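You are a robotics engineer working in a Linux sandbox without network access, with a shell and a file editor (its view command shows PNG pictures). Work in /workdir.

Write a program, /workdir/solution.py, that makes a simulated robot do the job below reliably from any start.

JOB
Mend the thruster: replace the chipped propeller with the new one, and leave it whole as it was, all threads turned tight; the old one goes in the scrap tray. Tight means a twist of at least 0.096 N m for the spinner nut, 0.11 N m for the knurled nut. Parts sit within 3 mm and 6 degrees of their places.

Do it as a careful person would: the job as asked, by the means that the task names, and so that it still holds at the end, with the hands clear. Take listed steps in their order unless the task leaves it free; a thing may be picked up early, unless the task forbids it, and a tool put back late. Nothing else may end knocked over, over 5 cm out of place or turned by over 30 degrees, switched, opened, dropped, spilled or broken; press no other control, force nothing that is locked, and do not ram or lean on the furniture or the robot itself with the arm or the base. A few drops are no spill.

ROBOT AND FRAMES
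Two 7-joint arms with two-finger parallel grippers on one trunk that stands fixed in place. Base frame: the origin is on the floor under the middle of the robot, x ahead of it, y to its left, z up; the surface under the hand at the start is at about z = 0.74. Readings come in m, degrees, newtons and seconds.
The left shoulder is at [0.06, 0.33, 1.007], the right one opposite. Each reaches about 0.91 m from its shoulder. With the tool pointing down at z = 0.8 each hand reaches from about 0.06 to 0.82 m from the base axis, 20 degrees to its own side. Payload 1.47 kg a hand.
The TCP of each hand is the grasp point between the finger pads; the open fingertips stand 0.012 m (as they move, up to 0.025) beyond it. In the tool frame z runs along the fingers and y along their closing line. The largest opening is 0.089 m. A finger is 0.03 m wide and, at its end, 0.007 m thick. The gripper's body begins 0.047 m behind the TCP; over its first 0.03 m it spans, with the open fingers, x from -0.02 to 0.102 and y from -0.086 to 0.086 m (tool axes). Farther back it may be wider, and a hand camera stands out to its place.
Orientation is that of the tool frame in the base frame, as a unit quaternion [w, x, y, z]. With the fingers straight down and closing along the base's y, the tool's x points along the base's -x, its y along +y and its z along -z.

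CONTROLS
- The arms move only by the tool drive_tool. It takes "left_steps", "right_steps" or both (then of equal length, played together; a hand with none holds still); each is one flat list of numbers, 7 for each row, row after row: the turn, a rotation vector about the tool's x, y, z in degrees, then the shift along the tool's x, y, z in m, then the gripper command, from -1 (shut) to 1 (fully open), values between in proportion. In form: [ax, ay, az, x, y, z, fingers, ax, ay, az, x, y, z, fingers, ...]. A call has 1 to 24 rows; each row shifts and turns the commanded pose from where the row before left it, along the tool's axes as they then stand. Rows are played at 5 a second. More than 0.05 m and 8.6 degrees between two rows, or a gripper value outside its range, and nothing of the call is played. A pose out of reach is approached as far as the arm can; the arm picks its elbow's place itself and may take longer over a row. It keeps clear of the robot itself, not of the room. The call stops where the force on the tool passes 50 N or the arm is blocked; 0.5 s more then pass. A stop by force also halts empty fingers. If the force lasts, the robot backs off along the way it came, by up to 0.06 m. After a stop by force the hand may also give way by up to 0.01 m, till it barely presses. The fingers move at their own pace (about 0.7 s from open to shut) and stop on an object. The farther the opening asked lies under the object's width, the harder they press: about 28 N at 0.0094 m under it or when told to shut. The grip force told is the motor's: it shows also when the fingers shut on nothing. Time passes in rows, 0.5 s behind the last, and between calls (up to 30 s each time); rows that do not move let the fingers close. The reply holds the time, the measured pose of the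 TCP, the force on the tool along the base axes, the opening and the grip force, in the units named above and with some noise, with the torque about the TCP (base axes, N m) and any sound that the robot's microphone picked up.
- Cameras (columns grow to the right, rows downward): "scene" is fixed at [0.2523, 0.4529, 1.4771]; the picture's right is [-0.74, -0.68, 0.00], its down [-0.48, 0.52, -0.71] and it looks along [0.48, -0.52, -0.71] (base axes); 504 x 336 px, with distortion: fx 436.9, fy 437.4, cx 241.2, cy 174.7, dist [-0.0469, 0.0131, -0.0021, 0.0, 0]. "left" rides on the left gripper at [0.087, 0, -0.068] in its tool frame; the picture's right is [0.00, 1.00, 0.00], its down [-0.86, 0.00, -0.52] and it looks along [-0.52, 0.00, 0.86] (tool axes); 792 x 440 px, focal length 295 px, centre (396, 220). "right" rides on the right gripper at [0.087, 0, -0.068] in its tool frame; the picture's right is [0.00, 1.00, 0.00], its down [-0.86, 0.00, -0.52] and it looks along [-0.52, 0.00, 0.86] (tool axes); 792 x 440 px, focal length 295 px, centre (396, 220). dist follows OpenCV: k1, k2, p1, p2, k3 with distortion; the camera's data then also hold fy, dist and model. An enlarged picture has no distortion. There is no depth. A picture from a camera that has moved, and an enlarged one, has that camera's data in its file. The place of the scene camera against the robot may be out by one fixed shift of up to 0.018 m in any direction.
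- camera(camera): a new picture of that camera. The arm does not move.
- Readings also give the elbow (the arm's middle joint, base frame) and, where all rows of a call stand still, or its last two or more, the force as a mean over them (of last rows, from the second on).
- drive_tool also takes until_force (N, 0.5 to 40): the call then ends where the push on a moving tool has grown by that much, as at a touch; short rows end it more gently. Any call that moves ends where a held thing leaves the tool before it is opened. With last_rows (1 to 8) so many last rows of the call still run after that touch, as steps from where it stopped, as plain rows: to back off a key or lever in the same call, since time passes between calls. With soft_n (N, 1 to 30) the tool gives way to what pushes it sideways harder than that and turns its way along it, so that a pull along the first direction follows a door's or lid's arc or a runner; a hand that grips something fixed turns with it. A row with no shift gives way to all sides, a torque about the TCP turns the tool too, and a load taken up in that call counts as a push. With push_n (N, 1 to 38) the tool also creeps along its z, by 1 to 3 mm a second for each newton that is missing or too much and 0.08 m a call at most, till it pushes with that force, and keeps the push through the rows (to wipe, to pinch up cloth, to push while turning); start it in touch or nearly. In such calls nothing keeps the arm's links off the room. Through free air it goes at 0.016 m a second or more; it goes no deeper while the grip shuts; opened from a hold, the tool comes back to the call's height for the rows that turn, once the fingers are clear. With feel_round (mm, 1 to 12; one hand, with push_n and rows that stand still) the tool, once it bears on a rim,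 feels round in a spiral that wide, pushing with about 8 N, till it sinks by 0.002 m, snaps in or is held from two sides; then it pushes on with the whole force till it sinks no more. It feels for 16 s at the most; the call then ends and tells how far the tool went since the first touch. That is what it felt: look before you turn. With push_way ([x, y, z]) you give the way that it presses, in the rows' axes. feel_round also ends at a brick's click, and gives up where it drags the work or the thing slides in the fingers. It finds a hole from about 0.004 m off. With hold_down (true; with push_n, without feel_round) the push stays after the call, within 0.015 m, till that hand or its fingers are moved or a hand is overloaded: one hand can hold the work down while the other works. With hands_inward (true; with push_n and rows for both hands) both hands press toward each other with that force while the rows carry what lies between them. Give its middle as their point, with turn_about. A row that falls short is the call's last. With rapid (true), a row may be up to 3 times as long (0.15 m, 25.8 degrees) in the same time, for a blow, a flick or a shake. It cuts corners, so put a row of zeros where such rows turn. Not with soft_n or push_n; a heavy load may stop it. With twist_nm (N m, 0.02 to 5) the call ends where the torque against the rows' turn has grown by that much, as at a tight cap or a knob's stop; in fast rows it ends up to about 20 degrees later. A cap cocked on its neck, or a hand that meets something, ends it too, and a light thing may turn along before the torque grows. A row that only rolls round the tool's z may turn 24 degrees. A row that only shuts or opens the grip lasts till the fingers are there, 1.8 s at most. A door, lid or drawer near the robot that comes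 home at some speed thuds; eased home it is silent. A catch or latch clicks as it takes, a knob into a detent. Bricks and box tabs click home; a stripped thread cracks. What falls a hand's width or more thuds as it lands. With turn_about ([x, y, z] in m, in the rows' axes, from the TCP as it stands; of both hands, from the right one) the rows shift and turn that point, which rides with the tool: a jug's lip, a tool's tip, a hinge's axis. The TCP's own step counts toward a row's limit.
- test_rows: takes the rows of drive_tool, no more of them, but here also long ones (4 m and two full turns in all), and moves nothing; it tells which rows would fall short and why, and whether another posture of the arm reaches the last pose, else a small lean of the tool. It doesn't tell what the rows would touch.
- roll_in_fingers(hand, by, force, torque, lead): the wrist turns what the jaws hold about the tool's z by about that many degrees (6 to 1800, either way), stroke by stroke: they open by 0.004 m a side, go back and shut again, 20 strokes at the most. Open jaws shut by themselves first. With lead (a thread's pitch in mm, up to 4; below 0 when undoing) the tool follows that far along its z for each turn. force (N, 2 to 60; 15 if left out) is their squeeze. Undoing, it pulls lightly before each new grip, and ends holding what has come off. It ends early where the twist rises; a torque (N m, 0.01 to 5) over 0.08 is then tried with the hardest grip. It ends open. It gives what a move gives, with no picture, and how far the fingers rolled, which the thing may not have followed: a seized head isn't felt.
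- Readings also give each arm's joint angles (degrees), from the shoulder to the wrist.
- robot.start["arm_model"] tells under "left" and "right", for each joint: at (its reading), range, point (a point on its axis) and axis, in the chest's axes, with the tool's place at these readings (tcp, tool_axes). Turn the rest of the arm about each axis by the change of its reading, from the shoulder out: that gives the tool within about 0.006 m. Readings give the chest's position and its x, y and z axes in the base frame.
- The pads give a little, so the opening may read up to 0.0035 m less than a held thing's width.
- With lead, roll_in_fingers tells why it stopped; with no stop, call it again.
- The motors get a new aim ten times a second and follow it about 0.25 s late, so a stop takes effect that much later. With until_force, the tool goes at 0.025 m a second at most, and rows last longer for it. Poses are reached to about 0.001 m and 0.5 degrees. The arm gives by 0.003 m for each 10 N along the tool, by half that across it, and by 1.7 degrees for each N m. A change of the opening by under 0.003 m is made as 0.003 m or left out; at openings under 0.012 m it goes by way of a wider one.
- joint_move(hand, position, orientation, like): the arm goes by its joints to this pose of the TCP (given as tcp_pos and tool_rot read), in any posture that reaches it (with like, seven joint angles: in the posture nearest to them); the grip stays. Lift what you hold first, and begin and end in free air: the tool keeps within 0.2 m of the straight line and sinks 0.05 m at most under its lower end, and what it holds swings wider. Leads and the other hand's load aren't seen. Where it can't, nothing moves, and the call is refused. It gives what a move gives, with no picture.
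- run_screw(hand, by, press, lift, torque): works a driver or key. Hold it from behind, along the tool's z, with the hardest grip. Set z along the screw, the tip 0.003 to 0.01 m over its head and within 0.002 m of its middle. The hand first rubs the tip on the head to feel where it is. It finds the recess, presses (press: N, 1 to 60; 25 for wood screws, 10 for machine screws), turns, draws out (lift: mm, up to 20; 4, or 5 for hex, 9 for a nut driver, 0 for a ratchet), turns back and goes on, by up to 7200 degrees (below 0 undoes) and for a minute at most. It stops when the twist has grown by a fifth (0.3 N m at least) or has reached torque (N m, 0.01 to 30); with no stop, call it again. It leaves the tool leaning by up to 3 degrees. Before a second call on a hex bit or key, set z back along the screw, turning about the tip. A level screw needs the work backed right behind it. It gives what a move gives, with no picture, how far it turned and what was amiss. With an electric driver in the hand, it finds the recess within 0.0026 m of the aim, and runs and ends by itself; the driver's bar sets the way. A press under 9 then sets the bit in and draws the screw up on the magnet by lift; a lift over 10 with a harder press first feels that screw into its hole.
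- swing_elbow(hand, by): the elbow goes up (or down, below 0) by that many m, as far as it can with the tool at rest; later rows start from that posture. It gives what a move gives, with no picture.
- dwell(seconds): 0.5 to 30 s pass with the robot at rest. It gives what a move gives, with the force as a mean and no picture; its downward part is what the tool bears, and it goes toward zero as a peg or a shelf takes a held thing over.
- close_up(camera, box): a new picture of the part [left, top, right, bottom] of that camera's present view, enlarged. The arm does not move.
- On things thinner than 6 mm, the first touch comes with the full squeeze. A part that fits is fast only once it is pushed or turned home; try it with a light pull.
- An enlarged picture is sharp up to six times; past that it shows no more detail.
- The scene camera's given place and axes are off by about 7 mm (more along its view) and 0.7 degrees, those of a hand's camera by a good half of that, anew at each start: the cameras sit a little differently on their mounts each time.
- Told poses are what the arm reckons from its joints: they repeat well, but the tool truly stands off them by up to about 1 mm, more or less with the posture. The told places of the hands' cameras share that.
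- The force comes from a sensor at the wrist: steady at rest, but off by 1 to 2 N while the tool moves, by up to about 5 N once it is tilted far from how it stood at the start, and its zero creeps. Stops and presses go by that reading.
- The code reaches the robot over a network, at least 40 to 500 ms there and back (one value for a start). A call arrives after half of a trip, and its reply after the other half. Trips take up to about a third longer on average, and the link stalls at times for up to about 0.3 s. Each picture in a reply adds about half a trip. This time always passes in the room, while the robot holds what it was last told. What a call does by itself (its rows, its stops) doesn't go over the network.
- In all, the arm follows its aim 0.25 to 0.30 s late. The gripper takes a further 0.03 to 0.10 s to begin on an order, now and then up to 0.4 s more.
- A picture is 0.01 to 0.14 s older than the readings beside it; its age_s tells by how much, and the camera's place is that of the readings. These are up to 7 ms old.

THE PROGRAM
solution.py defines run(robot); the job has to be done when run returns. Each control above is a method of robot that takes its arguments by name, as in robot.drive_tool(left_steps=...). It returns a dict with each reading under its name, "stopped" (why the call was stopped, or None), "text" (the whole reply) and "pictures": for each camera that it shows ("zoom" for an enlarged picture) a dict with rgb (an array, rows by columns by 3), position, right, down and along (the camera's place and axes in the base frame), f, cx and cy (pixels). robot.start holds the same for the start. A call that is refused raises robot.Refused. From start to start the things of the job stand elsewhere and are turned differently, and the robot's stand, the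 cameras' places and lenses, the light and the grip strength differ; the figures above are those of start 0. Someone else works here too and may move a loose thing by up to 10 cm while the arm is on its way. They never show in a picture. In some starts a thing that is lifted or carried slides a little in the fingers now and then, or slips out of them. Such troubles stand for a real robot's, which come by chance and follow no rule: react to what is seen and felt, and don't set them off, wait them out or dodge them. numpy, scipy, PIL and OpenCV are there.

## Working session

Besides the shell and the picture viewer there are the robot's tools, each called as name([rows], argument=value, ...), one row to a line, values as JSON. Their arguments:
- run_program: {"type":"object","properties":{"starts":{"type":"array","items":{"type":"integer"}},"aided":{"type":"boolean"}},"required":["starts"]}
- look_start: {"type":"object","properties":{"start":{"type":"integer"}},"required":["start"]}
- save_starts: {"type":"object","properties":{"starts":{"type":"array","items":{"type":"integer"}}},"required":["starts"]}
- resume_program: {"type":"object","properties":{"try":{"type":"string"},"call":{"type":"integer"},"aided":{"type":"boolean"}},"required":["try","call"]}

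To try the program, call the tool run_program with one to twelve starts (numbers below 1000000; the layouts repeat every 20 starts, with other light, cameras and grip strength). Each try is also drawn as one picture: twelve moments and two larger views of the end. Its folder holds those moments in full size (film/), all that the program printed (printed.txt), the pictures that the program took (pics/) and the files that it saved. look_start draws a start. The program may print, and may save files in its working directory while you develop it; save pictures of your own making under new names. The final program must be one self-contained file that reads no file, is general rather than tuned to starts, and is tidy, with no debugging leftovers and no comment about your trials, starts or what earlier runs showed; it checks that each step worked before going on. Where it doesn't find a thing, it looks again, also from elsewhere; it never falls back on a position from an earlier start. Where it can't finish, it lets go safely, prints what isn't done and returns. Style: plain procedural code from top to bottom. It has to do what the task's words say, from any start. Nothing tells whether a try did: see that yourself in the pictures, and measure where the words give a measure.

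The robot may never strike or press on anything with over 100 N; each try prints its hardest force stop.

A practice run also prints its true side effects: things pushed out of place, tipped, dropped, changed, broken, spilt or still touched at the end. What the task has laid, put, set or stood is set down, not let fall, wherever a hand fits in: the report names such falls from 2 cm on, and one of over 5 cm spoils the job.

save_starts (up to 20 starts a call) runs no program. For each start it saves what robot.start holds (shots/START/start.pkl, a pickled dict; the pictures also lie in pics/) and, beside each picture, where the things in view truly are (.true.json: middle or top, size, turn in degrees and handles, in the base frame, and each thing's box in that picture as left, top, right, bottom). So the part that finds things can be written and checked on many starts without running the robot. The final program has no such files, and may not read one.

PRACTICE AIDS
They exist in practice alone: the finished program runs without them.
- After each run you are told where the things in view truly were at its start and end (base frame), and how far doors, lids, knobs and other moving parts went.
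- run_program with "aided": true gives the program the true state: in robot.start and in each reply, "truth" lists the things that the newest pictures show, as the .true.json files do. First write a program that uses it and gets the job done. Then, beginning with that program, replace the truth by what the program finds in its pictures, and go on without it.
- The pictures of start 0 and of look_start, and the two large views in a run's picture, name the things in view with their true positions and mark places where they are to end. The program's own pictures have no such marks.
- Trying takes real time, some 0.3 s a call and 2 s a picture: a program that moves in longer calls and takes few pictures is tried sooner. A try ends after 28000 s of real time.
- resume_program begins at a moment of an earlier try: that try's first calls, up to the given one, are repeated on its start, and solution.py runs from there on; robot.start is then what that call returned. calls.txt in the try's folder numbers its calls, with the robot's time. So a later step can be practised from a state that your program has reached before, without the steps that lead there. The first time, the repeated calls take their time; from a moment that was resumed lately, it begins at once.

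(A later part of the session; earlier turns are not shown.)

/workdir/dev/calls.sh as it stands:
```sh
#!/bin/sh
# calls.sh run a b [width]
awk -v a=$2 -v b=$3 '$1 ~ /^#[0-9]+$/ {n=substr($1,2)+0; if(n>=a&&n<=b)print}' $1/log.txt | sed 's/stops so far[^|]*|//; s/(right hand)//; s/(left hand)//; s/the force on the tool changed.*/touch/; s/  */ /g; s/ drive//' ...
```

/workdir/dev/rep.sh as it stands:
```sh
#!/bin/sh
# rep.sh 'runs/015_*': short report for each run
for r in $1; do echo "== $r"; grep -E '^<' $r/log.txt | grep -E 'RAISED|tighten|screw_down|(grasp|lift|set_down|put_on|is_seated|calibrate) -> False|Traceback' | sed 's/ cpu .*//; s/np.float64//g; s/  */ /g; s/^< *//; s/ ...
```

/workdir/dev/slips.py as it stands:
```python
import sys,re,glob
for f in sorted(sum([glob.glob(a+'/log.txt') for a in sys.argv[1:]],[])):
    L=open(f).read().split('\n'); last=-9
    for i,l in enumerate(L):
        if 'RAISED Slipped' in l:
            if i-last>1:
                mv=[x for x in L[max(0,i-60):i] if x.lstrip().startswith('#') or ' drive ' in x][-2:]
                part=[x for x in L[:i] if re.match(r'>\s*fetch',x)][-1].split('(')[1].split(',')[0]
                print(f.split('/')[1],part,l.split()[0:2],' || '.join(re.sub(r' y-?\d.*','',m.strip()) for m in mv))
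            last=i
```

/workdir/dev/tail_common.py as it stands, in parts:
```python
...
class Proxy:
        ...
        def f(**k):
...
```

run_program(starts=[45,46,47,48,49,50,51,52,53,54,55,56])

```text
start 45: the program ran to its end; ended at 1703 s after 870 calls; force stops 0; side effects: none; picture: runs/016_start45/film.png
truly, at the start (base frame, m): new propeller middle [0.376, 0.115, 0.753], turned -87.0 degrees; propeller nozzle middle [0.535, 0.03, 0.808], turned -90.0 degrees; spinner nut middle [0.535, 0.03, 0.834], turned -90.0 degrees; knurled nut middle [0.535, 0.076, 0.836], turned -90.0 degrees; knurled nut middle [0.535, -0.016, 0.836], turned -90.0 degrees; chipped propeller middle [0.535, 0.03, 0.809], turned -90.0 degrees; scrap top [0.501, -0.11, 0.744], turned -154.0 degrees; scrap tray middle [0.501, -0.11, 0.755], turned -154.0 degrees; green plug middle [0.411, 0.381, 0.746], turned -179.0 degrees; shaft oiler middle [0.355, -0.312, 0.781], turned -97.0 degrees; grease pot middle [0.423, -0.313, 0.763], turned -83.0 degrees; cell tester middle [0.491, -0.313, 0.772], turned -76.0 degrees; blue plug middle [0.531, 0.391, 0.746], turned -179.0 degrees; receiver battery middle [0.559, -0.313, 0.768], turned -104.0 degrees; yellow plug middle [0.351, 0.448, 0.747], turned -179.0 degrees; leaflet middle [0.78, 0.046, 0.873], turned -85.0 degrees
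truly, at the end (base frame, m): new propeller middle [0.535, 0.03, 0.809], turned -89.0 degrees; propeller nozzle middle [0.535, 0.03, 0.808], turned -90.0 degrees; spinner nut middle [0.535, 0.03, 0.834], turned 34.0 degrees; knurled nut middle [0.535, 0.076, 0.836], turned 15.0 degrees; knurled nut middle [0.535, -0.016, 0.836], turned -73.0 degrees; chipped propeller middle [0.499, -0.11, 0.757], turned -146.0 degrees; scrap top [0.501, -0.11, 0.744], turned -154.0 degrees; shaft oiler middle [0.355, -0.312, 0.781], turned -97.0 degrees; yellow plug middle [0.351, 0.448, 0.747], turned -179.0 degrees; green plug middle [0.411, 0.381, 0.746], turned -179.0 degrees; grease pot middle [0.423, -0.313, 0.763], turned -83.0 degrees; cell tester middle [0.491, -0.313, 0.772], turned -76.0 degrees; pond caddy middle [0.445, -0.512, 0.755], turned -90.0 degrees; red plug middle [0.469, 0.538, 0.747], turned -1.0 degrees; blue plug middle [0.531, 0.391, 0.746], turned -179.0 degrees; receiver battery middle [0.559, -0.313, 0.768], turned -104.0 degrees
The thruster is mended.

start 46: the program ran to its end; ended at 1565 s after 914 calls; force stops 2, the hardest at 50 N; side effects: none; picture: runs/016_start46/film.png
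truly, at the start (base frame, m): new propeller middle [0.381, 0.131, 0.753], turned -29.0 degrees; propeller nozzle middle [0.485, 0.08, 0.808], turned -90.0 degrees; spinner nut middle [0.485, 0.08, 0.834], turned -90.0 degrees; knurled nut middle [0.485, 0.126, 0.836], turned -90.0 degrees; knurled nut middle [0.485, 0.034, 0.836], turned -90.0 degrees; chipped propeller middle [0.485, 0.08, 0.809], turned -90.0 degrees; scrap top [0.505, -0.09, 0.744], turned -90.0 degrees; shaft oiler middle [0.305, -0.262, 0.781], turned -97.0 degrees; cell tester middle [0.441, -0.262, 0.772], turned -76.0 degrees; grease pot middle [0.373, -0.262, 0.763], turned -83.0 degrees; receiver battery middle [0.509, -0.262, 0.768], turned -104.0 degrees; scrap tray middle [0.505, -0.09, 0.755], turned -90.0 degrees; spares case middle [0.577, -0.262, 0.763], turned -90.0 degrees; leaflet middle [0.689, 0.095, 0.873], turned -85.0 degrees
truly, at the end (base frame, m): new propeller middle [0.485, 0.081, 0.809], turned 2.0 degrees; propeller nozzle middle [0.486, 0.08, 0.808], turned -90.0 degrees; spinner nut middle [0.485, 0.08, 0.834], turned 117.0 degrees; knurled nut middle [0.485, 0.126, 0.836], turned 136.0 degrees; knurled nut middle [0.485, 0.034, 0.836], turned 3.0 degrees; chipped propeller middle [0.506, -0.089, 0.757], turned -127.0 degrees; scrap top [0.505, -0.09, 0.744], turned -90.0 degrees; green plug middle [0.361, 0.431, 0.746], turned -179.0 degrees; shaft oiler middle [0.305, -0.262, 0.781], turned -97.0 degrees; pond caddy middle [0.395, -0.462, 0.755], turned -90.0 degrees; yellow plug middle [0.301, 0.498, 0.747], turned -179.0 degrees; grease pot middle [0.373, -0.262, 0.763], turned -83.0 degrees; cell tester middle [0.441, -0.262, 0.772], turned -76.0 degrees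; blue plug middle [0.481, 0.441, 0.746], turned -179.0 degrees; red plug middle [0.419, 0.588, 0.747], turned -1.0 degrees; spares case middle [0.577, -0.262, 0.763], turned -90.0 degrees
The thruster is mended.

start 47: the program ran to its end; ended at 1486 s after 776 calls; force stops 0; side effects: none; picture: runs/016_start47/film.png
truly, at the start (base frame, m): new propeller middle [0.653, 0.247, 0.753], turned -1.0 degrees; propeller nozzle middle [0.535, 0.03, 0.808], turned -90.0 degrees; spinner nut middle [0.535, 0.03, 0.834], turned -90.0 degrees; knurled nut middle [0.535, 0.076, 0.836], turned -90.0 degrees; knurled nut middle [0.535, -0.016, 0.836], turned -90.0 degrees; chipped propeller middle [0.535, 0.03, 0.809], turned -90.0 degrees; scrap top [0.513, -0.102, 0.744], turned 154.0 degrees; scrap tray middle [0.513, -0.102, 0.755], turned 154.0 degrees; shaft oiler middle [0.355, -0.312, 0.781], turned -97.0 degrees; grease pot middle [0.423, -0.312, 0.763], turned -83.0 degrees; cell tester middle [0.491, -0.312, 0.772], turned -76.0 degrees; green plug middle [0.411, 0.381, 0.746], turned -179.0 degrees; receiver battery middle [0.559, -0.312, 0.768], turned -104.0 degrees; yellow plug middle [0.351, 0.448, 0.747], turned -179.0 degrees
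truly, at the end (base frame, m): new propeller middle [0.535, 0.03, 0.809], turned -88.0 degrees; propeller nozzle middle [0.536, 0.031, 0.808], turned -90.0 degrees; spinner nut middle [0.535, 0.03, 0.834], turned 79.0 degrees; knurled nut middle [0.535, 0.076, 0.836], turned 11.0 degrees; knurled nut middle [0.535, -0.016, 0.836], turned 12.0 degrees; chipped propeller middle [0.511, -0.102, 0.757], turned -145.0 degrees; scrap top [0.513, -0.102, 0.744], turned 154.0 degrees; shaft oiler middle [0.355, -0.312, 0.781], turned -97.0 degrees; yellow plug middle [0.351, 0.448, 0.747], turned -179.0 degrees; green plug middle [0.411, 0.381, 0.746], turned -179.0 degrees; grease pot middle [0.423, -0.312, 0.763], turned -83.0 degrees; cell tester middle [0.491, -0.312, 0.772], turned -76.0 degrees; pond caddy middle [0.445, -0.512, 0.755], turned -90.0 degrees; red plug middle [0.469, 0.538, 0.747], turned -1.0 degrees; blue plug middle [0.531, 0.391, 0.746], turned -179.0 degrees; receiver battery middle [0.559, -0.312, 0.768], turned -104.0 degrees
The thruster is mended.

start 48: the program ran to its end; ended at 1521 s after 772 calls; force stops 0; side effects: none; picture: runs/016_start48/film.png
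truly, at the start (base frame, m): new propeller middle [0.451, 0.102, 0.753], turned -149.0 degrees; propeller nozzle middle [0.535, 0.03, 0.808], turned -90.0 degrees; spinner nut middle [0.535, 0.03, 0.834], turned -90.0 degrees; knurled nut middle [0.535, 0.076, 0.836], turned -90.0 degrees; knurled nut middle [0.535, -0.016, 0.836], turned -90.0 degrees; chipped propeller middle [0.535, 0.03, 0.809], turned -90.0 degrees; scrap top [0.555, -0.14, 0.744], turned -90.0 degrees; shaft oiler middle [0.355, -0.312, 0.781], turned -97.0 degrees; grease pot middle [0.423, -0.312, 0.763], turned -83.0 degrees; cell tester middle [0.491, -0.312, 0.772], turned -76.0 degrees; receiver battery middle [0.559, -0.312, 0.768], turned -104.0 degrees; green plug middle [0.411, 0.381, 0.746], turned -179.0 degrees; scrap tray middle [0.555, -0.14, 0.755], turned -90.0 degrees; blue plug middle [0.531, 0.391, 0.746], turned -179.0 degrees; spares case middle [0.627, -0.312, 0.763], turned -90.0 degrees; yellow plug middle [0.351, 0.448, 0.747], turned -179.0 degrees
truly, at the end (base frame, m): new propeller middle [0.535, 0.03, 0.809], turned 2.0 degrees; propeller nozzle middle [0.536, 0.031, 0.808], turned -90.0 degrees; spinner nut middle [0.535, 0.03, 0.834], turned 4.0 degrees; knurled nut middle [0.535, 0.076, 0.836], turned 9.0 degrees; knurled nut middle [0.535, -0.016, 0.836], turned -79.0 degrees; chipped propeller middle [0.556, -0.139, 0.757], turned -136.0 degrees; scrap top [0.555, -0.14, 0.744], turned -90.0 degrees; shaft oiler middle [0.355, -0.312, 0.781], turned -97.0 degrees; yellow plug middle [0.351, 0.448, 0.747], turned -179.0 degrees; green plug middle [0.411, 0.381, 0.746], turned -179.0 degrees; grease pot middle [0.423, -0.312, 0.763], turned -83.0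 degrees; cell tester middle [0.491, -0.312, 0.772], turned -76.0 degrees; pond caddy middle [0.445, -0.512, 0.755], turned -90.0 degrees; red plug middle [0.469, 0.538, 0.747], turned -1.0 degrees; blue plug middle [0.531, 0.391, 0.746], turned -179.0 degrees; spares case middle [0.627, -0.312, 0.763], turned -90.0 degrees
The thruster is mended.

start 49: the program ran to its end; ended at 1681 s after 891 calls; force stops 0; side effects: none; picture: runs/016_start49/film.png
truly, at the start (base frame, m): new propeller middle [0.547, 0.128, 0.753], turned -123.0 degrees; propeller nozzle middle [0.485, -0.02, 0.808], turned -90.0 degrees; spinner nut middle [0.485, -0.02, 0.834], turned -90.0 degrees; knurled nut middle [0.485, 0.026, 0.836], turned -90.0 degrees; knurled nut middle [0.485, -0.066, 0.836], turned -90.0 degrees; chipped propeller middle [0.485, -0.02, 0.809], turned -90.0 degrees; scrap top [0.529, -0.146, 0.744], turned -153.0 degrees; green plug middle [0.361, 0.331, 0.746], turned -179.0 degrees; scrap tray middle [0.529, -0.146, 0.755], turned -153.0 degrees; blue plug middle [0.481, 0.341, 0.746], turned -179.0 degrees; shaft oiler middle [0.305, -0.362, 0.781], turned -97.0 degrees; yellow plug middle [0.301, 0.398, 0.747], turned -179.0 degrees; grease pot middle [0.373, -0.363, 0.763], turned -83.0 degrees; cell tester middle [0.441, -0.363, 0.772], turned -76.0 degrees; receiver battery middle [0.509, -0.363, 0.768], turned -104.0 degrees
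truly, at the end (base frame, m): new propeller middle [0.485, -0.02, 0.809], turned -89.0 degrees; propeller nozzle middle [0.486, -0.021, 0.808], turned -90.0 degrees; spinner nut middle [0.485, -0.02, 0.834], turned 75.0 degrees; knurled nut middle [0.485, 0.026, 0.836], turned 35.0 degrees; knurled nut middle [0.485, -0.066, 0.836], turned -78.0 degrees; chipped propeller middle [0.53, -0.145, 0.757], turned -90.0 degrees; scrap top [0.529, -0.146, 0.744], turned -153.0 degrees; shaft oiler middle [0.305, -0.362, 0.781], turned -97.0 degrees; grease pot middle [0.373, -0.363, 0.763], turned -83.0 degrees; cell tester middle [0.441, -0.363, 0.772], turned -76.0 degrees; yellow plug middle [0.301, 0.398, 0.747], turned -179.0 degrees; green plug middle [0.361, 0.331, 0.746], turned -179.0 degrees; red plug middle [0.419, 0.488, 0.747], turned -1.0 degrees; receiver battery middle [0.509, -0.363, 0.768], turned -104.0 degrees; blue plug middle [0.481, 0.341, 0.746], turned -179.0 degrees; pond caddy middle [0.395, -0.562, 0.755], turned -90.0 degrees
The thruster is mended.

start 50: the program ran to its end; ended at 1320 s after 717 calls; force stops 0; side effects: none; picture: runs/016_start50/film.png
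truly, at the start (base frame, m): new propeller middle [0.519, 0.064, 0.753], turned -71.0 degrees; propeller nozzle middle [0.585, -0.02, 0.808], turned -90.0 degrees; spinner nut middle [0.585, -0.02, 0.834], turned -90.0 degrees; knurled nut middle [0.585, 0.026, 0.836], turned -90.0 degrees; knurled nut middle [0.585, -0.066, 0.836], turned -90.0 degrees; chipped propeller middle [0.585, -0.02, 0.809], turned -90.0 degrees; scrap top [0.649, -0.142, 0.744], turned 16.0 degrees; shaft oiler middle [0.405, -0.362, 0.781], turned -97.0 degrees; grease pot middle [0.473, -0.362, 0.763], turned -83.0 degrees; cell tester middle [0.541, -0.362, 0.772], turned -76.0 degrees; receiver battery middle [0.609, -0.362, 0.768], turned -104.0 degrees; scrap tray middle [0.649, -0.142, 0.755], turned 16.0 degrees; green plug middle [0.461, 0.331, 0.746], turned -179.0 degrees; spares case middle [0.677, -0.362, 0.763], turned -90.0 degrees; yellow plug middle [0.401, 0.398, 0.747], turned -179.0 degrees
truly, at the end (base frame, m): new propeller middle [0.585, -0.02, 0.809], turned -178.0 degrees; propeller nozzle middle [0.585, -0.02, 0.808], turned -90.0 degrees; spinner nut middle [0.585, -0.02, 0.834], turned 52.0 degrees; knurled nut middle [0.585, 0.026, 0.836], turned -5.0 degrees; knurled nut middle [0.585, -0.066, 0.836], turned 23.0 degrees; chipped propeller middle [0.648, -0.14, 0.757], turned -149.0 degrees; scrap top [0.649, -0.142, 0.744], turned 16.0 degrees; shaft oiler middle [0.405, -0.362, 0.781], turned -97.0 degrees; yellow plug middle [0.401, 0.398, 0.747], turned -179.0 degrees; grease pot middle [0.473, -0.362, 0.763], turned -83.0 degrees; green plug middle [0.461, 0.331, 0.746], turned -179.0 degrees; cell tester middle [0.541, -0.362, 0.772], turned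 -76.0 degrees; red plug middle [0.519, 0.488, 0.747], turned -1.0 degrees; pond caddy middle [0.495, -0.562, 0.755], turned -90.0 degrees; receiver battery middle [0.609, -0.362, 0.768], turned -104.0 degrees; blue plug middle [0.581, 0.341, 0.746], turned -179.0 degrees
The thruster is mended.

start 51: the program ran to its end; ended at 1204 s after 747 calls; force stops 0; side effects: none; picture: runs/016_start51/film.png
truly, at the start (base frame, m): new propeller middle [0.539, 0.148, 0.754], turned -107.0 degrees; propeller nozzle middle [0.485, 0.08, 0.808], turned -90.0 degrees; spinner nut middle [0.485, 0.08, 0.834], turned -90.0 degrees; knurled nut middle [0.485, 0.126, 0.836], turned -90.0 degrees; knurled nut middle [0.485, 0.034, 0.836], turned -90.0 degrees; chipped propeller middle [0.485, 0.08, 0.809], turned -90.0 degrees; scrap top [0.505, -0.09, 0.744], turned -90.0 degrees; shaft oiler middle [0.305, -0.262, 0.781], turned -97.0 degrees; cell tester middle [0.441, -0.262, 0.772], turned -76.0 degrees; grease pot middle [0.373, -0.262, 0.763], turned -83.0 degrees; leaflet middle [0.737, 0.136, 0.873], turned -75.0 degrees; scrap tray middle [0.505, -0.09, 0.755], turned -90.0 degrees; receiver battery middle [0.509, -0.262, 0.768], turned -104.0 degrees; blue plug middle [0.481, 0.441, 0.746], turned -179.0 degrees; green plug middle [0.361, 0.431, 0.746], turned -179.0 degrees; spares case middle [0.577, -0.262, 0.763], turned -90.0 degrees
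truly, at the end (base frame, m): new propeller middle [0.485, 0.08, 0.809], turned -178.0 degrees; propeller nozzle middle [0.485, 0.079, 0.808], turned -90.0 degrees; spinner nut middle [0.485, 0.08, 0.834], turned 41.0 degrees; knurled nut middle [0.485, 0.126, 0.836], turned 8.0 degrees; knurled nut middle [0.485, 0.034, 0.836], turned 0.0 degrees; chipped propeller middle [0.507, -0.091, 0.757], turned -128.0 degrees; scrap top [0.505, -0.09, 0.744], turned -90.0 degrees; green plug middle [0.361, 0.431, 0.746], turned -179.0 degrees; shaft oiler middle [0.305, -0.262, 0.781], turned -97.0 degrees; pond caddy middle [0.395, -0.462, 0.755], turned -90.0 degrees; yellow plug middle [0.301, 0.498, 0.747], turned -179.0 degrees; grease pot middle [0.373, -0.262, 0.763], turned -83.0 degrees; cell tester middle [0.441, -0.262, 0.772], turned -76.0 degrees; blue plug middle [0.481, 0.441, 0.746], turned -179.0 degrees; receiver battery middle [0.509, -0.262, 0.768], turned -104.0 degrees; red plug middle [0.419, 0.588, 0.747], turned -1.0 degrees
The thruster is mended.

start 52: the program ran to its end; ended at 1249 s after 732 calls; force stops 0; side effects: none; picture: runs/016_start52/film.png
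truly, at the start (base frame, m): new propeller middle [0.465, 0.041, 0.753], turned 106.0 degrees; propeller nozzle middle [0.535, 0.03, 0.808], turned -90.0 degrees; spinner nut middle [0.535, 0.03, 0.834], turned -90.0 degrees; knurled nut middle [0.535, 0.076, 0.836], turned -90.0 degrees; knurled nut middle [0.535, -0.016, 0.836], turned -90.0 degrees; chipped propeller middle [0.535, 0.03, 0.809], turned -90.0 degrees; scrap top [0.511, -0.111, 0.744], turned 7.0 degrees; cell tester middle [0.491, -0.312, 0.772], turned -76.0 degrees; scrap tray middle [0.511, -0.111, 0.755], turned 7.0 degrees; grease pot middle [0.423, -0.312, 0.763], turned -83.0 degrees; shaft oiler middle [0.355, -0.312, 0.781], turned -97.0 degrees; receiver battery middle [0.559, -0.312, 0.768], turned -104.0 degrees; spares case middle [0.627, -0.312, 0.763], turned -90.0 degrees; green plug middle [0.411, 0.381, 0.746], turned -179.0 degrees; leaflet middle [0.763, 0.01, 0.873], turned -103.0 degrees; pond caddy middle [0.445, -0.512, 0.755], turned -90.0 degrees
truly, at the end (base frame, m): new propeller middle [0.535, 0.03, 0.809], turned -82.0 degrees; propeller nozzle middle [0.536, 0.03, 0.808], turned -90.0 degrees; spinner nut middle [0.535, 0.03, 0.834], turned 80.0 degrees; knurled nut middle [0.535, 0.076, 0.836], turned 9.0 degrees; knurled nut middle [0.535, -0.016, 0.836], turned -53.0 degrees; chipped propeller middle [0.513, -0.113, 0.757], turned -132.0 degrees; scrap top [0.511, -0.111, 0.744], turned 7.0 degrees; shaft oiler middle [0.355, -0.312, 0.781], turned -97.0 degrees; yellow plug middle [0.351, 0.448, 0.747], turned -179.0 degrees; green plug middle [0.411, 0.381, 0.746], turned -179.0 degrees; grease pot middle [0.423, -0.312, 0.763], turned -83.0 degrees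; cell tester middle [0.491, -0.312, 0.772], turned -76.0 degrees; pond caddy middle [0.445, -0.512, 0.755], turned -90.0 degrees; red plug middle [0.469, 0.538, 0.747], turned -1.0 degrees; blue plug middle [0.531, 0.391, 0.746], turned -179.0 degrees; receiver battery middle [0.559, -0.312, 0.768], turned -104.0 degrees
The thruster is mended.

start 53: the program ran to its end; ended at 1592 s after 851 calls; force stops 0; side effects: none; picture: runs/016_start53/film.png
truly, at the start (base frame, m): new propeller middle [0.573, 0.226, 0.753], turned -163.0 degrees; propeller nozzle middle [0.485, 0.03, 0.808], turned -90.0 degrees; spinner nut middle [0.485, 0.03, 0.834], turned -90.0 degrees; knurled nut middle [0.485, 0.076, 0.836], turned -90.0 degrees; knurled nut middle [0.485, -0.016, 0.836], turned -90.0 degrees; chipped propeller middle [0.485, 0.03, 0.809], turned -90.0 degrees; scrap top [0.394, -0.058, 0.744], turned -159.0 degrees; green plug middle [0.361, 0.381, 0.746], turned -179.0 degrees; blue plug middle [0.481, 0.391, 0.746], turned -179.0 degrees; scrap tray middle [0.394, -0.058, 0.755], turned -159.0 degrees; yellow plug middle [0.301, 0.448, 0.747], turned -179.0 degrees; cell tester middle [0.441, -0.313, 0.772], turned -76.0 degrees; grease pot middle [0.373, -0.313, 0.763], turned -83.0 degrees; shaft oiler middle [0.305, -0.312, 0.781], turned -97.0 degrees; red plug middle [0.419, 0.538, 0.747], turned -1.0 degrees; receiver battery middle [0.509, -0.313, 0.768], turned -104.0 degrees
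truly, at the end (base frame, m): new propeller middle [0.485, 0.03, 0.809], turned -180.0 degrees; propeller nozzle middle [0.486, 0.03, 0.808], turned -90.0 degrees; spinner nut middle [0.485, 0.03, 0.834], turned 27.0 degrees; knurled nut middle [0.485, 0.076, 0.836], turned 6.0 degrees; knurled nut middle [0.485, -0.016, 0.836], turned -7.0 degrees; chipped propeller middle [0.396, -0.057, 0.757], turned -59.0 degrees; scrap top [0.394, -0.058, 0.744], turned -159.0 degrees; shaft oiler middle [0.305, -0.312, 0.781], turned -97.0 degrees; grease pot middle [0.373, -0.313, 0.763], turned -83.0 degrees; green plug middle [0.361, 0.381, 0.746], turned -179.0 degrees; yellow plug middle [0.301, 0.448, 0.747], turned -179.0 degrees; cell tester middle [0.441, -0.313, 0.772], turned -76.0 degrees; pond caddy middle [0.395, -0.512, 0.755], turned -90.0 degrees; blue plug middle [0.481, 0.391, 0.746], turned -179.0 degrees; receiver battery middle [0.509, -0.313, 0.768], turned -104.0 degrees; red plug middle [0.419, 0.538, 0.747], turned -1.0 degrees
The thruster is mended.

start 54: the program ran to its end; ended at 1347 s after 752 calls; force stops 0; side effects: none; picture: runs/016_start54/film.png
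truly, at the start (base frame, m): new propeller middle [0.564, 0.042, 0.753], turned -29.0 degrees; propeller nozzle middle [0.535, -0.07, 0.808], turned -90.0 degrees; spinner nut middle [0.535, -0.07, 0.834], turned -90.0 degrees; knurled nut middle [0.535, -0.024, 0.836], turned -90.0 degrees; knurled nut middle [0.535, -0.116, 0.836], turned -90.0 degrees; chipped propeller middle [0.535, -0.07, 0.809], turned -90.0 degrees; scrap top [0.555, -0.24, 0.744], turned -90.0 degrees; green plug middle [0.411, 0.281, 0.746], turned -179.0 degrees; blue plug middle [0.531, 0.291, 0.746], turned -179.0 degrees; yellow plug middle [0.351, 0.348, 0.747], turned -179.0 degrees; scrap tray middle [0.555, -0.24, 0.755], turned -90.0 degrees; shaft oiler middle [0.355, -0.412, 0.781], turned -97.0 degrees; grease pot middle [0.423, -0.412, 0.763], turned -83.0 degrees; cell tester middle [0.491, -0.412, 0.772], turned -76.0 degrees; receiver battery middle [0.559, -0.412, 0.768], turned -104.0 degrees; red plug middle [0.469, 0.438, 0.747], turned -1.0 degrees
truly, at the end (base frame, m): new propeller middle [0.535, -0.069, 0.809], turned -179.0 degrees; propeller nozzle middle [0.536, -0.07, 0.808], turned -90.0 degrees; spinner nut middle [0.535, -0.07, 0.834], turned 67.0 degrees; knurled nut middle [0.535, -0.024, 0.836], turned 22.0 degrees; knurled nut middle [0.535, -0.116, 0.836], turned 15.0 degrees; chipped propeller middle [0.556, -0.241, 0.757], turned -146.0 degrees; scrap top [0.555, -0.24, 0.744], turned -90.0 degrees; shaft oiler middle [0.355, -0.412, 0.781], turned -97.0 degrees; grease pot middle [0.423, -0.412, 0.763], turned -83.0 degrees; yellow plug middle [0.351, 0.348, 0.747], turned -179.0 degrees; cell tester middle [0.491, -0.412, 0.772], turned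 -76.0 degrees; red plug middle [0.469, 0.438, 0.747], turned -1.0 degrees; green plug middle [0.411, 0.281, 0.746], turned -179.0 degrees; receiver battery middle [0.559, -0.412, 0.768], turned -104.0 degrees; blue plug middle [0.531, 0.291, 0.746], turned -179.0 degrees; pond caddy middle [0.445, -0.612, 0.755], turned -90.0 degrees
The thruster is mended.

start 55: the program ran to its end; ended at 1543 s after 757 calls; force stops 0; side effects: none; picture: runs/016_start55/film.png
truly, at the start (base frame, m): new propeller middle [0.457, -0.148, 0.753], turned -142.0 degrees; propeller nozzle middle [0.535, -0.12, 0.808], turned -90.0 degrees; spinner nut middle [0.535, -0.12, 0.834], turned -90.0 degrees; knurled nut middle [0.535, -0.074, 0.836], turned -90.0 degrees; knurled nut middle [0.535, -0.166, 0.836], turned -90.0 degrees; chipped propeller middle [0.535, -0.12, 0.809], turned -90.0 degrees; scrap top [0.53, -0.251, 0.744], turned -173.0 degrees; shaft oiler middle [0.355, -0.462, 0.781], turned -97.0 degrees; grease pot middle [0.423, -0.463, 0.763], turned -83.0 degrees; cell tester middle [0.491, -0.463, 0.772], turned -76.0 degrees; receiver battery middle [0.559, -0.463, 0.768], turned -104.0 degrees; scrap tray middle [0.53, -0.251, 0.755], turned -173.0 degrees; spares case middle [0.627, -0.462, 0.763], turned -90.0 degrees; green plug middle [0.411, 0.231, 0.746], turned -179.0 degrees; blue plug middle [0.531, 0.241, 0.746], turned -179.0 degrees; yellow plug middle [0.351, 0.298, 0.747], turned -179.0 degrees
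truly, at the end (base frame, m): new propeller middle [0.535, -0.12, 0.809], turned 89.0 degrees; propeller nozzle middle [0.534, -0.119, 0.808], turned -90.0 degrees; spinner nut middle [0.535, -0.12, 0.834], turned 46.0 degrees; knurled nut middle [0.535, -0.074, 0.836], turned 24.0 degrees; knurled nut middle [0.535, -0.166, 0.836], turned 10.0 degrees; chipped propeller middle [0.528, -0.251, 0.757], turned -134.0 degrees; scrap top [0.53, -0.251, 0.744], turned -173.0 degrees; shaft oiler middle [0.355, -0.462, 0.781], turned -97.0 degrees; grease pot middle [0.423, -0.463, 0.763], turned -83.0 degrees; yellow plug middle [0.351, 0.298, 0.747], turned -179.0 degrees; cell tester middle [0.491, -0.463, 0.772], turned -76.0 degrees; red plug middle [0.469, 0.388, 0.747], turned -1.0 degrees; green plug middle [0.411, 0.231, 0.746], turned -179.0 degrees; receiver battery middle [0.559, -0.463, 0.768], turned -104.0 degrees; scrap tray middle [0.53, -0.251, 0.755], turned -173.0 degrees; blue plug middle [0.531, 0.241, 0.746], turned -179.0 degrees
The thruster is mended.

start 56: the program ran to its end; ended at 1344 s after 812 calls; force stops 0; side effects: none; picture: runs/016_start56/film.png
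truly, at the start (base frame, m): new propeller middle [0.642, 0.006, 0.753], turned 89.0 degrees; propeller nozzle middle [0.535, -0.07, 0.808], turned -90.0 degrees; spinner nut middle [0.535, -0.07, 0.834], turned -90.0 degrees; knurled nut middle [0.535, -0.024, 0.836], turned -90.0 degrees; knurled nut middle [0.535, -0.116, 0.836], turned -90.0 degrees; chipped propeller middle [0.535, -0.07, 0.809], turned -90.0 degrees; scrap top [0.487, -0.189, 0.744], turned 149.0 degrees; scrap tray middle [0.487, -0.189, 0.755], turned 149.0 degrees; shaft oiler middle [0.355, -0.412, 0.781], turned -97.0 degrees; green plug middle [0.411, 0.281, 0.746], turned -179.0 degrees; grease pot middle [0.423, -0.412, 0.763], turned -83.0 degrees; cell tester middle [0.491, -0.412, 0.772], turned -76.0 degrees; yellow plug middle [0.351, 0.348, 0.747], turned -179.0 degrees; blue plug middle [0.531, 0.291, 0.746], turned -179.0 degrees
truly, at the end (base frame, m): new propeller middle [0.535, -0.07, 0.809], turned 97.0 degrees; propeller nozzle middle [0.536, -0.07, 0.808], turned -90.0 degrees; spinner nut middle [0.535, -0.07, 0.834], turned 24.0 degrees; knurled nut middle [0.535, -0.024, 0.836], turned 16.0 degrees; knurled nut middle [0.535, -0.116, 0.836], turned 19.0 degrees; chipped propeller middle [0.486, -0.19, 0.757], turned -152.0 degrees; scrap top [0.487, -0.189, 0.744], turned 149.0 degrees; shaft oiler middle [0.355, -0.412, 0.781], turned -97.0 degrees; grease pot middle [0.423, -0.412, 0.763], turned -83.0 degrees; yellow plug middle [0.351, 0.348, 0.747], turned -179.0 degrees; cell tester middle [0.491, -0.412, 0.772], turned -76.0 degrees; red plug middle [0.469, 0.438, 0.747], turned -1.0 degrees; green plug middle [0.411, 0.281, 0.746], turned -179.0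 degrees; receiver battery middle [0.559, -0.412, 0.768], turned -104.0 degrees; blue plug middle [0.531, 0.291, 0.746], turned -179.0 degrees; pond caddy middle [0.445, -0.612, 0.755], turned -90.0 degrees
The thruster is mended.
```

```bash
cd /workdir; dev/rep.sh 'runs/016_*'; python3 dev/slips.py 'runs/016*' | cut -c1-150; grep -n "passed 50\|blocked\|force stop" runs/016_start46/log.txt | head -5 | sed 's/  */ /g' | cut -c1-260
```

```text
== runs/016_start45
T0.24;sd True turned [0, 0, 0, 2182, 0, 0];put_on RAISED Slipped();grasp -> False;T0.22;sd True turned [2205, 0, 0, 2182, 0, 0];T0.2;sd True turned [2205, 2195, 0, 2182, 0, 0];
== runs/016_start46
lift RAISED Slipped();fetch RAISED Slipped();lift RAISED Slipped();fetch RAISED Slipped();lift RAISED Slipped();fetch RAISED Slipped();grasp -> False;put_on RAISED Slipped();lift -> False;lift -> False;lift -> False;lift -> False;T0.23;sd True turned [0, 0, 0, 2322, 0, 0];T0.22;sd True turned [2192, 0, 0, 2322, 0, 0];T0.25;sd True turned [2192, 2198, 0, 2322, 0, 0];
== runs/016_start47
T0.23;sd True turned [0, 0, 0, 2175, 0, 0];T0.23;sd True turned [2181, 0, 0, 2175, 0, 0];T0.21;sd True turned [2181, 2190, 0, 2175, 0, 0];
== runs/016_start48
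grasp -> False;T0.22;sd True turned [0, 0, 0, 2168, 0, 0];T0.23;sd True turned [2184, 0, 0, 2168, 0, 0];T0.22;sd True turned [2184, 2192, 0, 2168, 0, 0];
== runs/016_start49
lift -> False;lift RAISED Slipped();fetch RAISED Slipped();lift RAISED Slipped();fetch RAISED Slipped();put_on -> False height 89.2;T0.2;sd True turned [0, 0, 0, 2175, 0, 0];T0.2;sd True turned [2204, 0, 0, 2175, 0, 0];T0.21;sd True turned [2204, 2195, 0, 2175, 0, 0];
== runs/016_start50
T0.23;sd True turned [0, 0, 0, 2182, 0, 0];T0.21;sd True turned [2186, 0, 0, 2182, 0, 0];T0.25;sd True turned [2186, 2206, 0, 2182, 0, 0];
== runs/016_start51
T0.21;sd True turned [0, 0, 0, 2184, 0, 0];T0.22;sd True turned [2201, 0, 0, 2184, 0, 0];T0.22;sd True turned [2201, 2199, 0, 2184, 0, 0];
== runs/016_start52
T0.22;sd True turned [0, 0, 0, 2180, 0, 0];T0.22;sd True turned [2201, 0, 0, 2180, 0, 0];T0.24;sd True turned [2201, 2202, 0, 2180, 0, 0];
== runs/016_start53
put_on RAISED Slipped();lift -> False;lift -> False;T0.22;sd True turned [0, 0, 0, 2186, 0, 0];T0.21;sd True turned [2187, 0, 0, 2186, 0, 0];T0.21;sd True turned [2187, 2188, 0, 2186, 0, 0];
== runs/016_start54
T0.26;sd True turned [0, 0, 0, 2188, 0, 0];T0.21;sd True turned [2192, 0, 0, 2188, 0, 0];T0.28;sd True turned [2192, 2191, 0, 2188, 0, 0];
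== runs/016_start55
T0.23;sd True turned [0, 0, 0, 2176, 0, 0];T0.21;sd True turned [2195, 0, 0, 2176, 0, 0];T0.24;sd True turned [2195, 2187, 0, 2176, 0, 0];
== runs/016_start56
put_on -> False height 107.9;T0.27;sd True turned [0, 0, 0, 2465, 0, 0];T0.21;sd True turned [2189, 0, 0, 2465, 0, 0];T0.24;sd True turned [2189, 2204, 0, 2465, 0, 0];
016_start45 knurled nut ['<', 'put_on'] #565 1110.3 drive l n1 [460.9 170.3 819.8] || #566 1112.1 drive l n9 [482.7 114.5 888.8]
016_start46 spinner nut ['<', 'lift'] #394  671.1 drive l n1 [ 393.5 -105.5  778.3] || #395  672.4 drive l n9 [ 393.8 -106.4  787.7]
016_start46 spinner nut ['<', 'lift'] #413  704.0 drive l n1 [ 397.1 -110.2  780.9] || #414  705.2 drive l n9 [ 397.3 -110.6  787.6]
016_start46 spinner nut ['<', 'lift'] #431  735.0 drive l n1 [ 397.1 -111.9  782.1] || #432  736.1 drive l n9 [ 397.7 -111.8  787.6]
016_start46 spinner nut ['<', 'put_on'] #477  817.3 drive l n2 [479.5  83.1 874.5] || #478  819.0 drive l n8 [480.7  82.3 875.9]
016_start49 spinner nut ['<', 'lift'] #495  940.7 drive r n1 [ 437.8 -212.3  781.2] || #496  942.1 drive r n9 [ 438.6 -212.   787.8]
016_start49 spinner nut ['<', 'lift'] #513  974.2 drive r n1 [ 438.  -212.5  780.6] || #514  975.6 drive r n9 [ 438.3 -212.1  787.9]
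016_start53 spinner nut ['<', 'put_on'] #474  880.8 drive r n1 [485.9  30.6 874. ] || #475  882.3 drive r n8 [487.4  31.3 877.1]
```

```bash
cd /workdir && python3 dev/tr.py runs/016_start46 t630-1080 60; echo; dev/calls.sh runs/016_start46 388 396 150;  dev/calls.sh runs/016_start46 409 414 150
```

```text
SEEN 0.59 484 80 810 t0
is_seated True #376
SEEN 0.59 394 -106 754 t1
   g 394 -106 778 wr0 l0 w20.0 c0.00 grasp True #394 lift RAISED Slipped() #395
SEEN 0.63 397 -110 753 t2
   g 397 -110 777 wr75 l0 w20.0 c0.00 grasp True #413 lift RAISED Slipped() #414
SEEN 0.56 397 -110 754 t0
   g 397 -110 778 wr-45 l0 w20.0 c0.01 grasp True #431 lift RAISED Slipped() #432
SEEN 0.67 399 -111 754 t1
   g 406 -114 778 wr30 l0 w20.0 c0.00 grasp False #452
SEEN 0.54 400 -116 754 t0
   g 399 -123 778 wr136 l0 w20.0 c0.02 grasp True #468 put_on RAISED Slipped() #478
SEEN 0.74 484 80 842 t1
   g 484 80 856 wr-30 l0 w20.0 c0.00 grasp True #495 lift False #497 lift False #515 lift False #533 lift False #551 put_on True height 90.7 #575 screw_down True turned [0, 0, 0, 2322, 0, 0] #621

 #390 662.6 l n7 [ 393.5 -105.9 890.4] y127.5 l-0.1 r-0.1 F [0.3, -0.1, -0.5] Mz 0.01 w 0.0317 0.0 q [ 56 19 -4 105 1 56 -1] 
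 #391 666.3 l n15 [ 393.8 -105.6 816.4] y127.3 l-0.1 r-0.1 F [0.1, 0.1, -0.2] Mz 0.01 w 0.0317 0.0 q [ 55 26 -3 109 2 46 -1] 
 #393 670.1 l n10 [ 393.7 -106. 778.5] y127.3 l-0.1 r-0.1 F [0.2, -0.1, 0.1] Mz 0.0 w 0.0317 0.0 q [ 55 30 -2 110 2 41 -1] 
 #394 671.1 l n1 [ 393.5 -105.5 778.3] y127.3 l0.1 r-0.2 F [0.1, -0.1, -0.3] Mz 0.0 w 0.0185 0.0 q [ 55 30 -2 110 2 40 -1] STOP 1 : the force on the t
 #395 672.4 l n9 [ 393.8 -106.4 787.7] y127.3 l0.2 r-0.1 F [-1.3, 1.8, 5.6] Mz 0.01 w 0.0 22.1 q [ 55 29 -2 110 1 41 -1] STOP 3 : touch
 #396 673.7 l n4 [ 393.1 -105.2 863.6] y127.3 l0.2 r-0.1 F [0.1, 0.3, -0.6] Mz 0.0 w 0.0 19.8 q [ 54 21 -2 107 1 52 -1] STOP 4 : the held thing left t
 #409 695.4 l n2 [ 397.4 -109.7 890.8] y-157.7 l-0.3 r0.3 F [0.2, 0.2, -0.3] Mz 0.0 w 0.0317 0.1 q [ 61 20 -10 104 5 56 72] stops so far: 1, the harde
 #410 699.0 l n15 [ 396.6 -110.3 817.2] y-157.6 l-0.3 r0.2 F [0.2, 0.1, -0.1] Mz 0.01 w 0.0317 0.0 q [ 60 27 -9 108 6 46 71] stops so far: 1, the hard
 #412 703.0 l n11 [ 396.3 -109.2 776.6] y-157.6 l-0.3 r0.2 F [0.3, 0.0, -0.3] Mz 0.01 w 0.0317 0.1 q [ 62 31 -10 109 8 41 69] stops so far: 1, the har
 #413 704.0 l n1 [ 397.1 -110.2 780.9] y-157.6 l-0.3 r0.5 F [-0.7, 1.3, 6.0] Mz 0.02 w 0.0155 28.2 q [ 62 31 -10 108 8 41 69] stops so far: 1, the har
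 #414 705.2 l n9 [ 397.3 -110.6 787.6] y-157.6 l-0.3 r0.4 F [-1.2, 1.4, 6.1] Mz 0.0 w 0.0 22.1 q [ 62 30 -10 108 8 42 69] STOP 3 : touch
```

```bash
cd /workdir && ls runs/016_start46/free*; python3 - <<'EOF'
import cv2,glob,numpy as np,re
ims=[]
for r in ('016_start46','016_start49'):
    fs=sorted(glob.glob(f'/workdir/runs/{r}/free*.png'),key=lambda f:int(re.findall(r'free(\d+)',f)[0]))
    ims.append(np.hstack([cv2.resize(cv2.imread(f)[60:220,60:240][::-1,::-1],None,fx=2,fy=2,interpolation=0) for f in fs[:4]]))
cv2.imwrite('/tmp/f.png',np.vstack(ims))
EOF
grep -h "roomiest ->" runs/01[56]_*/log.txt | sed 's/.*lean/lean/' | awk '{print $4,$6}' | sort | uniq -c | sort -k2,2n -k3,3n | head -60
```

```text
runs/016_start46/free106.png
runs/016_start46/free23.png
runs/016_start46/free36.png
runs/016_start46/free4.png
runs/016_start46/free40.png
      1 13.9 0.00
      1 13.9 0.01
      6 14.0 0.00
      3 14.0 0.01
      1 14.3 0.00
      1 14.3 0.01
      1 14.4 0.01
      2 14.5 0.00
     32 14.8 0.00
     16 18.0 0.00
      4 18.7 0.00
      1 18.7 0.01
      2 18.8 0.00
      2 18.8 0.01
      4 18.9 0.00
      2 18.9 0.01
      1 19.0 0.00
      1 19.1 0.00
      1 19.6 0.01
      1 19.7 0.00
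      7 20.0 0.00
      1 20.0 0.04
     20 20.0 0.10
      3 20.0 0.13
      4 20.3 0.00
      7 20.4 0.00
      3 20.4 0.01
      1 20.4 0.02
     13 20.5 0.00
      3 20.5 0.02
      1 21.1 0.00
      1 21.1 0.02
      1 21.9 0.43
      3 22.0 0.00
     19 22.0 0.05
      1 22.0 0.09
     12 22.0 0.10
     38 58.0 0.00
      5 58.0 0.01
      4 58.1 0.00
      2 58.1 0.01
```

View /tmp/f.png

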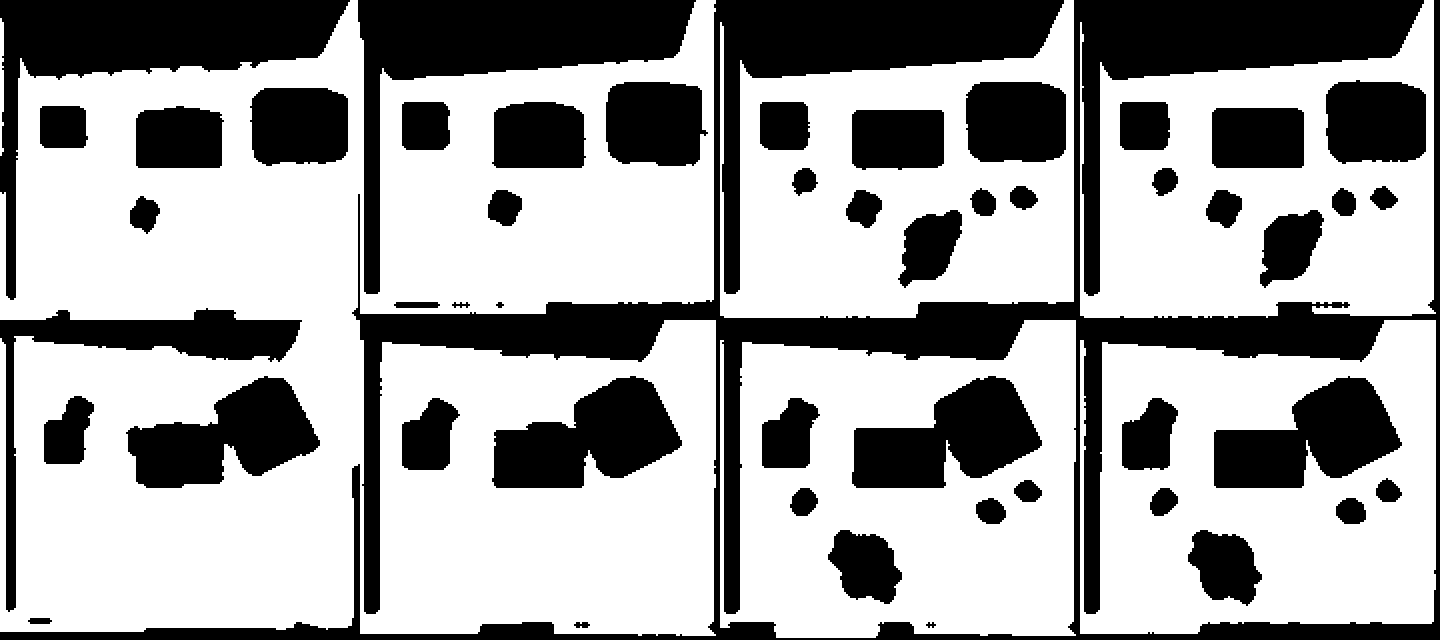

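```bash
cd /workdir && python3 - <<'EOF'
import re,glob,numpy as np,collections
D=collections.defaultdict(list)
for f in sorted(glob.glob('runs/01[56]_*/log.txt')):
    L=open(f).read().split('\n'); part=None; table=None; first=None
    for l in L:
        m=re.match(r'< *touch_table -> None (\S+)',l)
        if m: table=float(m[1])*1000; D['table'].append((table-740,0,0))
        m=re.match(r'> *inspect\((.*?),',l)
        if m: part=m[1]; first=None
        m=re.match(r'< *examine ->  share (\S+) at \[(.*?)\] tilt (\S+)',l)
        if m and first is None: first=m
        if re.match(r'< *inspect -> True',l):
            z=float(first[2].split()[2])
            D[part+(' low' if z<775 else ' high')].append((z-740,float(first[3]),float(first[1])))
for k,v in D.items():
    v=np.array(v); print(k,len(v),'z',np.percentile(v[:,0],[0,25,50,75,100]).round(1),'tilt',np.percentile(v[:,1],[50,90,100]).round(1),'share',np.percentile(v[:,2],[0,10,50]).round(2))
EOF
echo; python3 dev/tr.py runs/016_start53 t800-1130 60;  dev/calls.sh runs/016_start53 466 476 150; grep -n "look_in_hand ->" runs/016_start53/log.txt | sed -n 7,16p | cut -c1-130
```

```text
table 16 z [-1.3  0.1  0.4  0.7  1.1] tilt [0. 0. 0.] share [0. 0. 0.]
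new propeller low 32 z [12.6 13.6 14.2 14.5 15.3] tilt [ 0.4  1.1 14. ] share [0.65 0.67 0.69]
chipped propeller low 32 z [16.5 17.5 17.9 18.3 19. ] tilt [0.3 0.6 0.9] share [0.59 0.62 0.64]
new propeller high 16 z [68.5 69.7 70.1 70.3 70.9] tilt [0.5 0.8 0.9] share [0.58 0.59 0.62]
spinner nut low 29 z [ 9.3 12.4 13.2 13.5 13.9] tilt [ 1.7  4.2 88.4] share [0.49 0.54 0.65]
spinner nut high 18 z [ 93.5  95.   95.3  95.6 101.9] tilt [0.4 1.  1.2] share [0.7  0.72 0.75]
nozzle low 17 z [17.4 18.2 18.9 19.2 19.5] tilt [0.2 0.3 0.4] share [0.72 0.76 0.77]
nozzle high 16 z [66.9 68.5 68.8 69.1 69.5] tilt [0.2 0.4 0.5] share [0.62 0.64 0.68]
knurled nut low 36 z [ 8.9  9.8 10.3 10.8 11.6] tilt [0.8 1.4 1.8] share [0.75 0.76 0.78]
knurled nut high 32 z [95.4 96.7 97.2 97.4 97.8] tilt [0.4 0.7 0.9] share [0.71 0.74 0.77]

put_on True height 56.4 #438
SEEN 0.65 484 30 811 t1
is_seated True #447
SEEN 0.61 429 -168 753 t0
   g 429 -168 777 wr0 l0 w20.0 c0.00 grasp True #466 put_on RAISED Slipped() #475
SEEN 0.77 485 30 842 t1
   g 485 30 856 wr-30 l0 w20.0 c0.00 grasp True #495 lift False #497 lift False #515 put_on True height 88.9 #539 screw_down True turned [0, 0, 0, 2186, 0, 0] #583
SEEN 0.77 485 30 836 t0
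is_seated True #591
SEEN 0.81 332 81 759 t0
   g 332 81 781 wr0 l0 w58.0 c0.00
 #466 868.8 r n1 [ 429.8 -168.4 777.4] y-156.3 l-0.0 r0.1 F [-0.4, 0.3, 0.5] Mz -0.02 w 0.0194 28.2 q [ 20 9 4 143 -2 28 1] 
 #467 871.4 r n9 [ 429.7 -168.6 816.8] y-156.3 l0.1 r0.1 F [-0.1, 0.5, -0.7] Mz -0.03 w 0.0194 27.6 q [ 19 2 4 142 0 35 0] 
 #468 872.4 r n1 [ 429.3 -168.2 819.4] y-156.3 l-0.0 r0.1 F [-0.1, 0.3, -0.6] Mz -0.03 w 0.0194 28.2 q [ 19 2 4 142 0 36 0] 
 #469 875.0 r n9 [486.3 31.3 894.1] y-139.7 l0.5 r0.1 F [0.1, 0.5, -0.6] Mz -0.03 w 0.0194 28.2 q [ 34 21 7 103 -3 56 2] 
 #472 878.4 r n3 [485.7 30.4 874.3] y-139.7 l-0.1 r0.1 F [0.0, 0.4, -0.2] Mz -0.03 w 0.0194 28.1 q [ 34 22 7 103 -4 55 2] 
 #474 880.8 r n1 [485.9 30.6 874. ] y-139.8 l-0.1 r0.1 F [-0.5, 0.1, 1.6] Mz -0.04 w 0.018 27.4 q [ 34 22 7 103 -4 55 2] 
 #475 882.3 r n8 [487.4 31.3 877.1] y-139.8 l-0.0 r0.1 F [-1.2, -1.0, 6.0] Mz -0.03 w 0.0 22.3 q [ 34 22 7 103 -4 55 2] STOP 3 : touch
 #476 883.5 r n2 [485.8 30.7 887.4] y-139.8 l-0.3 r0.0 F [0.0, 0.2, -0.1] Mz -0.04 w 0.0 22.9 q [ 34 22 7 102 -3 56 2] STOP 2 : the held thing left th
573:<    look_in_hand -> True share 0.89 mid [-0.7  0.1 24.2] lean 0.0 at [485.6  30.4 869.5] tilt 0.4 yaw 16.7 | no truth cpu 0.2
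656:<    look_in_hand -> True share 0.80 mid [-0.5  0.2 13.8] lean 0.5 at [484.3  30.1 870.1] tilt 0.7 yaw -0.2 | no truth cpu 0.2
759:<    look_in_hand -> True share 0.79 mid [ 0.4  0.1 21.5] lean -0.4 at [484.7  30.8 879.7] tilt 0.3 yaw 0.3 | no truth cpu 0.2
814:<    look_in_hand -> True share 0.81 mid [-1.   0.2 23.9] lean 0.8 at [484.4 -15.8 869.4] tilt 0.9 yaw -165.2 | no truth cpu 0
821:<    look_in_hand -> True share 0.80 mid [-1.   0.2 23.9] lean 1.0 at [485.3 -16.  857.6] tilt 0.7 yaw -164.9 | no truth cpu 0
828:<    look_in_hand -> True share 0.78 mid [-0.8  0.2 23.6] lean 0.8 at [485.6 -16.7 857.5] tilt 0.5 yaw -164.6 | no truth cpu 0
943:<    look_in_hand -> True share 0.74 mid [-0.3  0.  24.1] lean 0.6 at [484.8  75.8 869.5] tilt 1.0 yaw 19.6 | no truth cpu 0.2
950:<    look_in_hand -> True share 0.76 mid [-0.3  0.  24.1] lean 0.6 at [485.9  76.4 857.2] tilt 0.8 yaw 19.6 | no truth cpu 0.2
```

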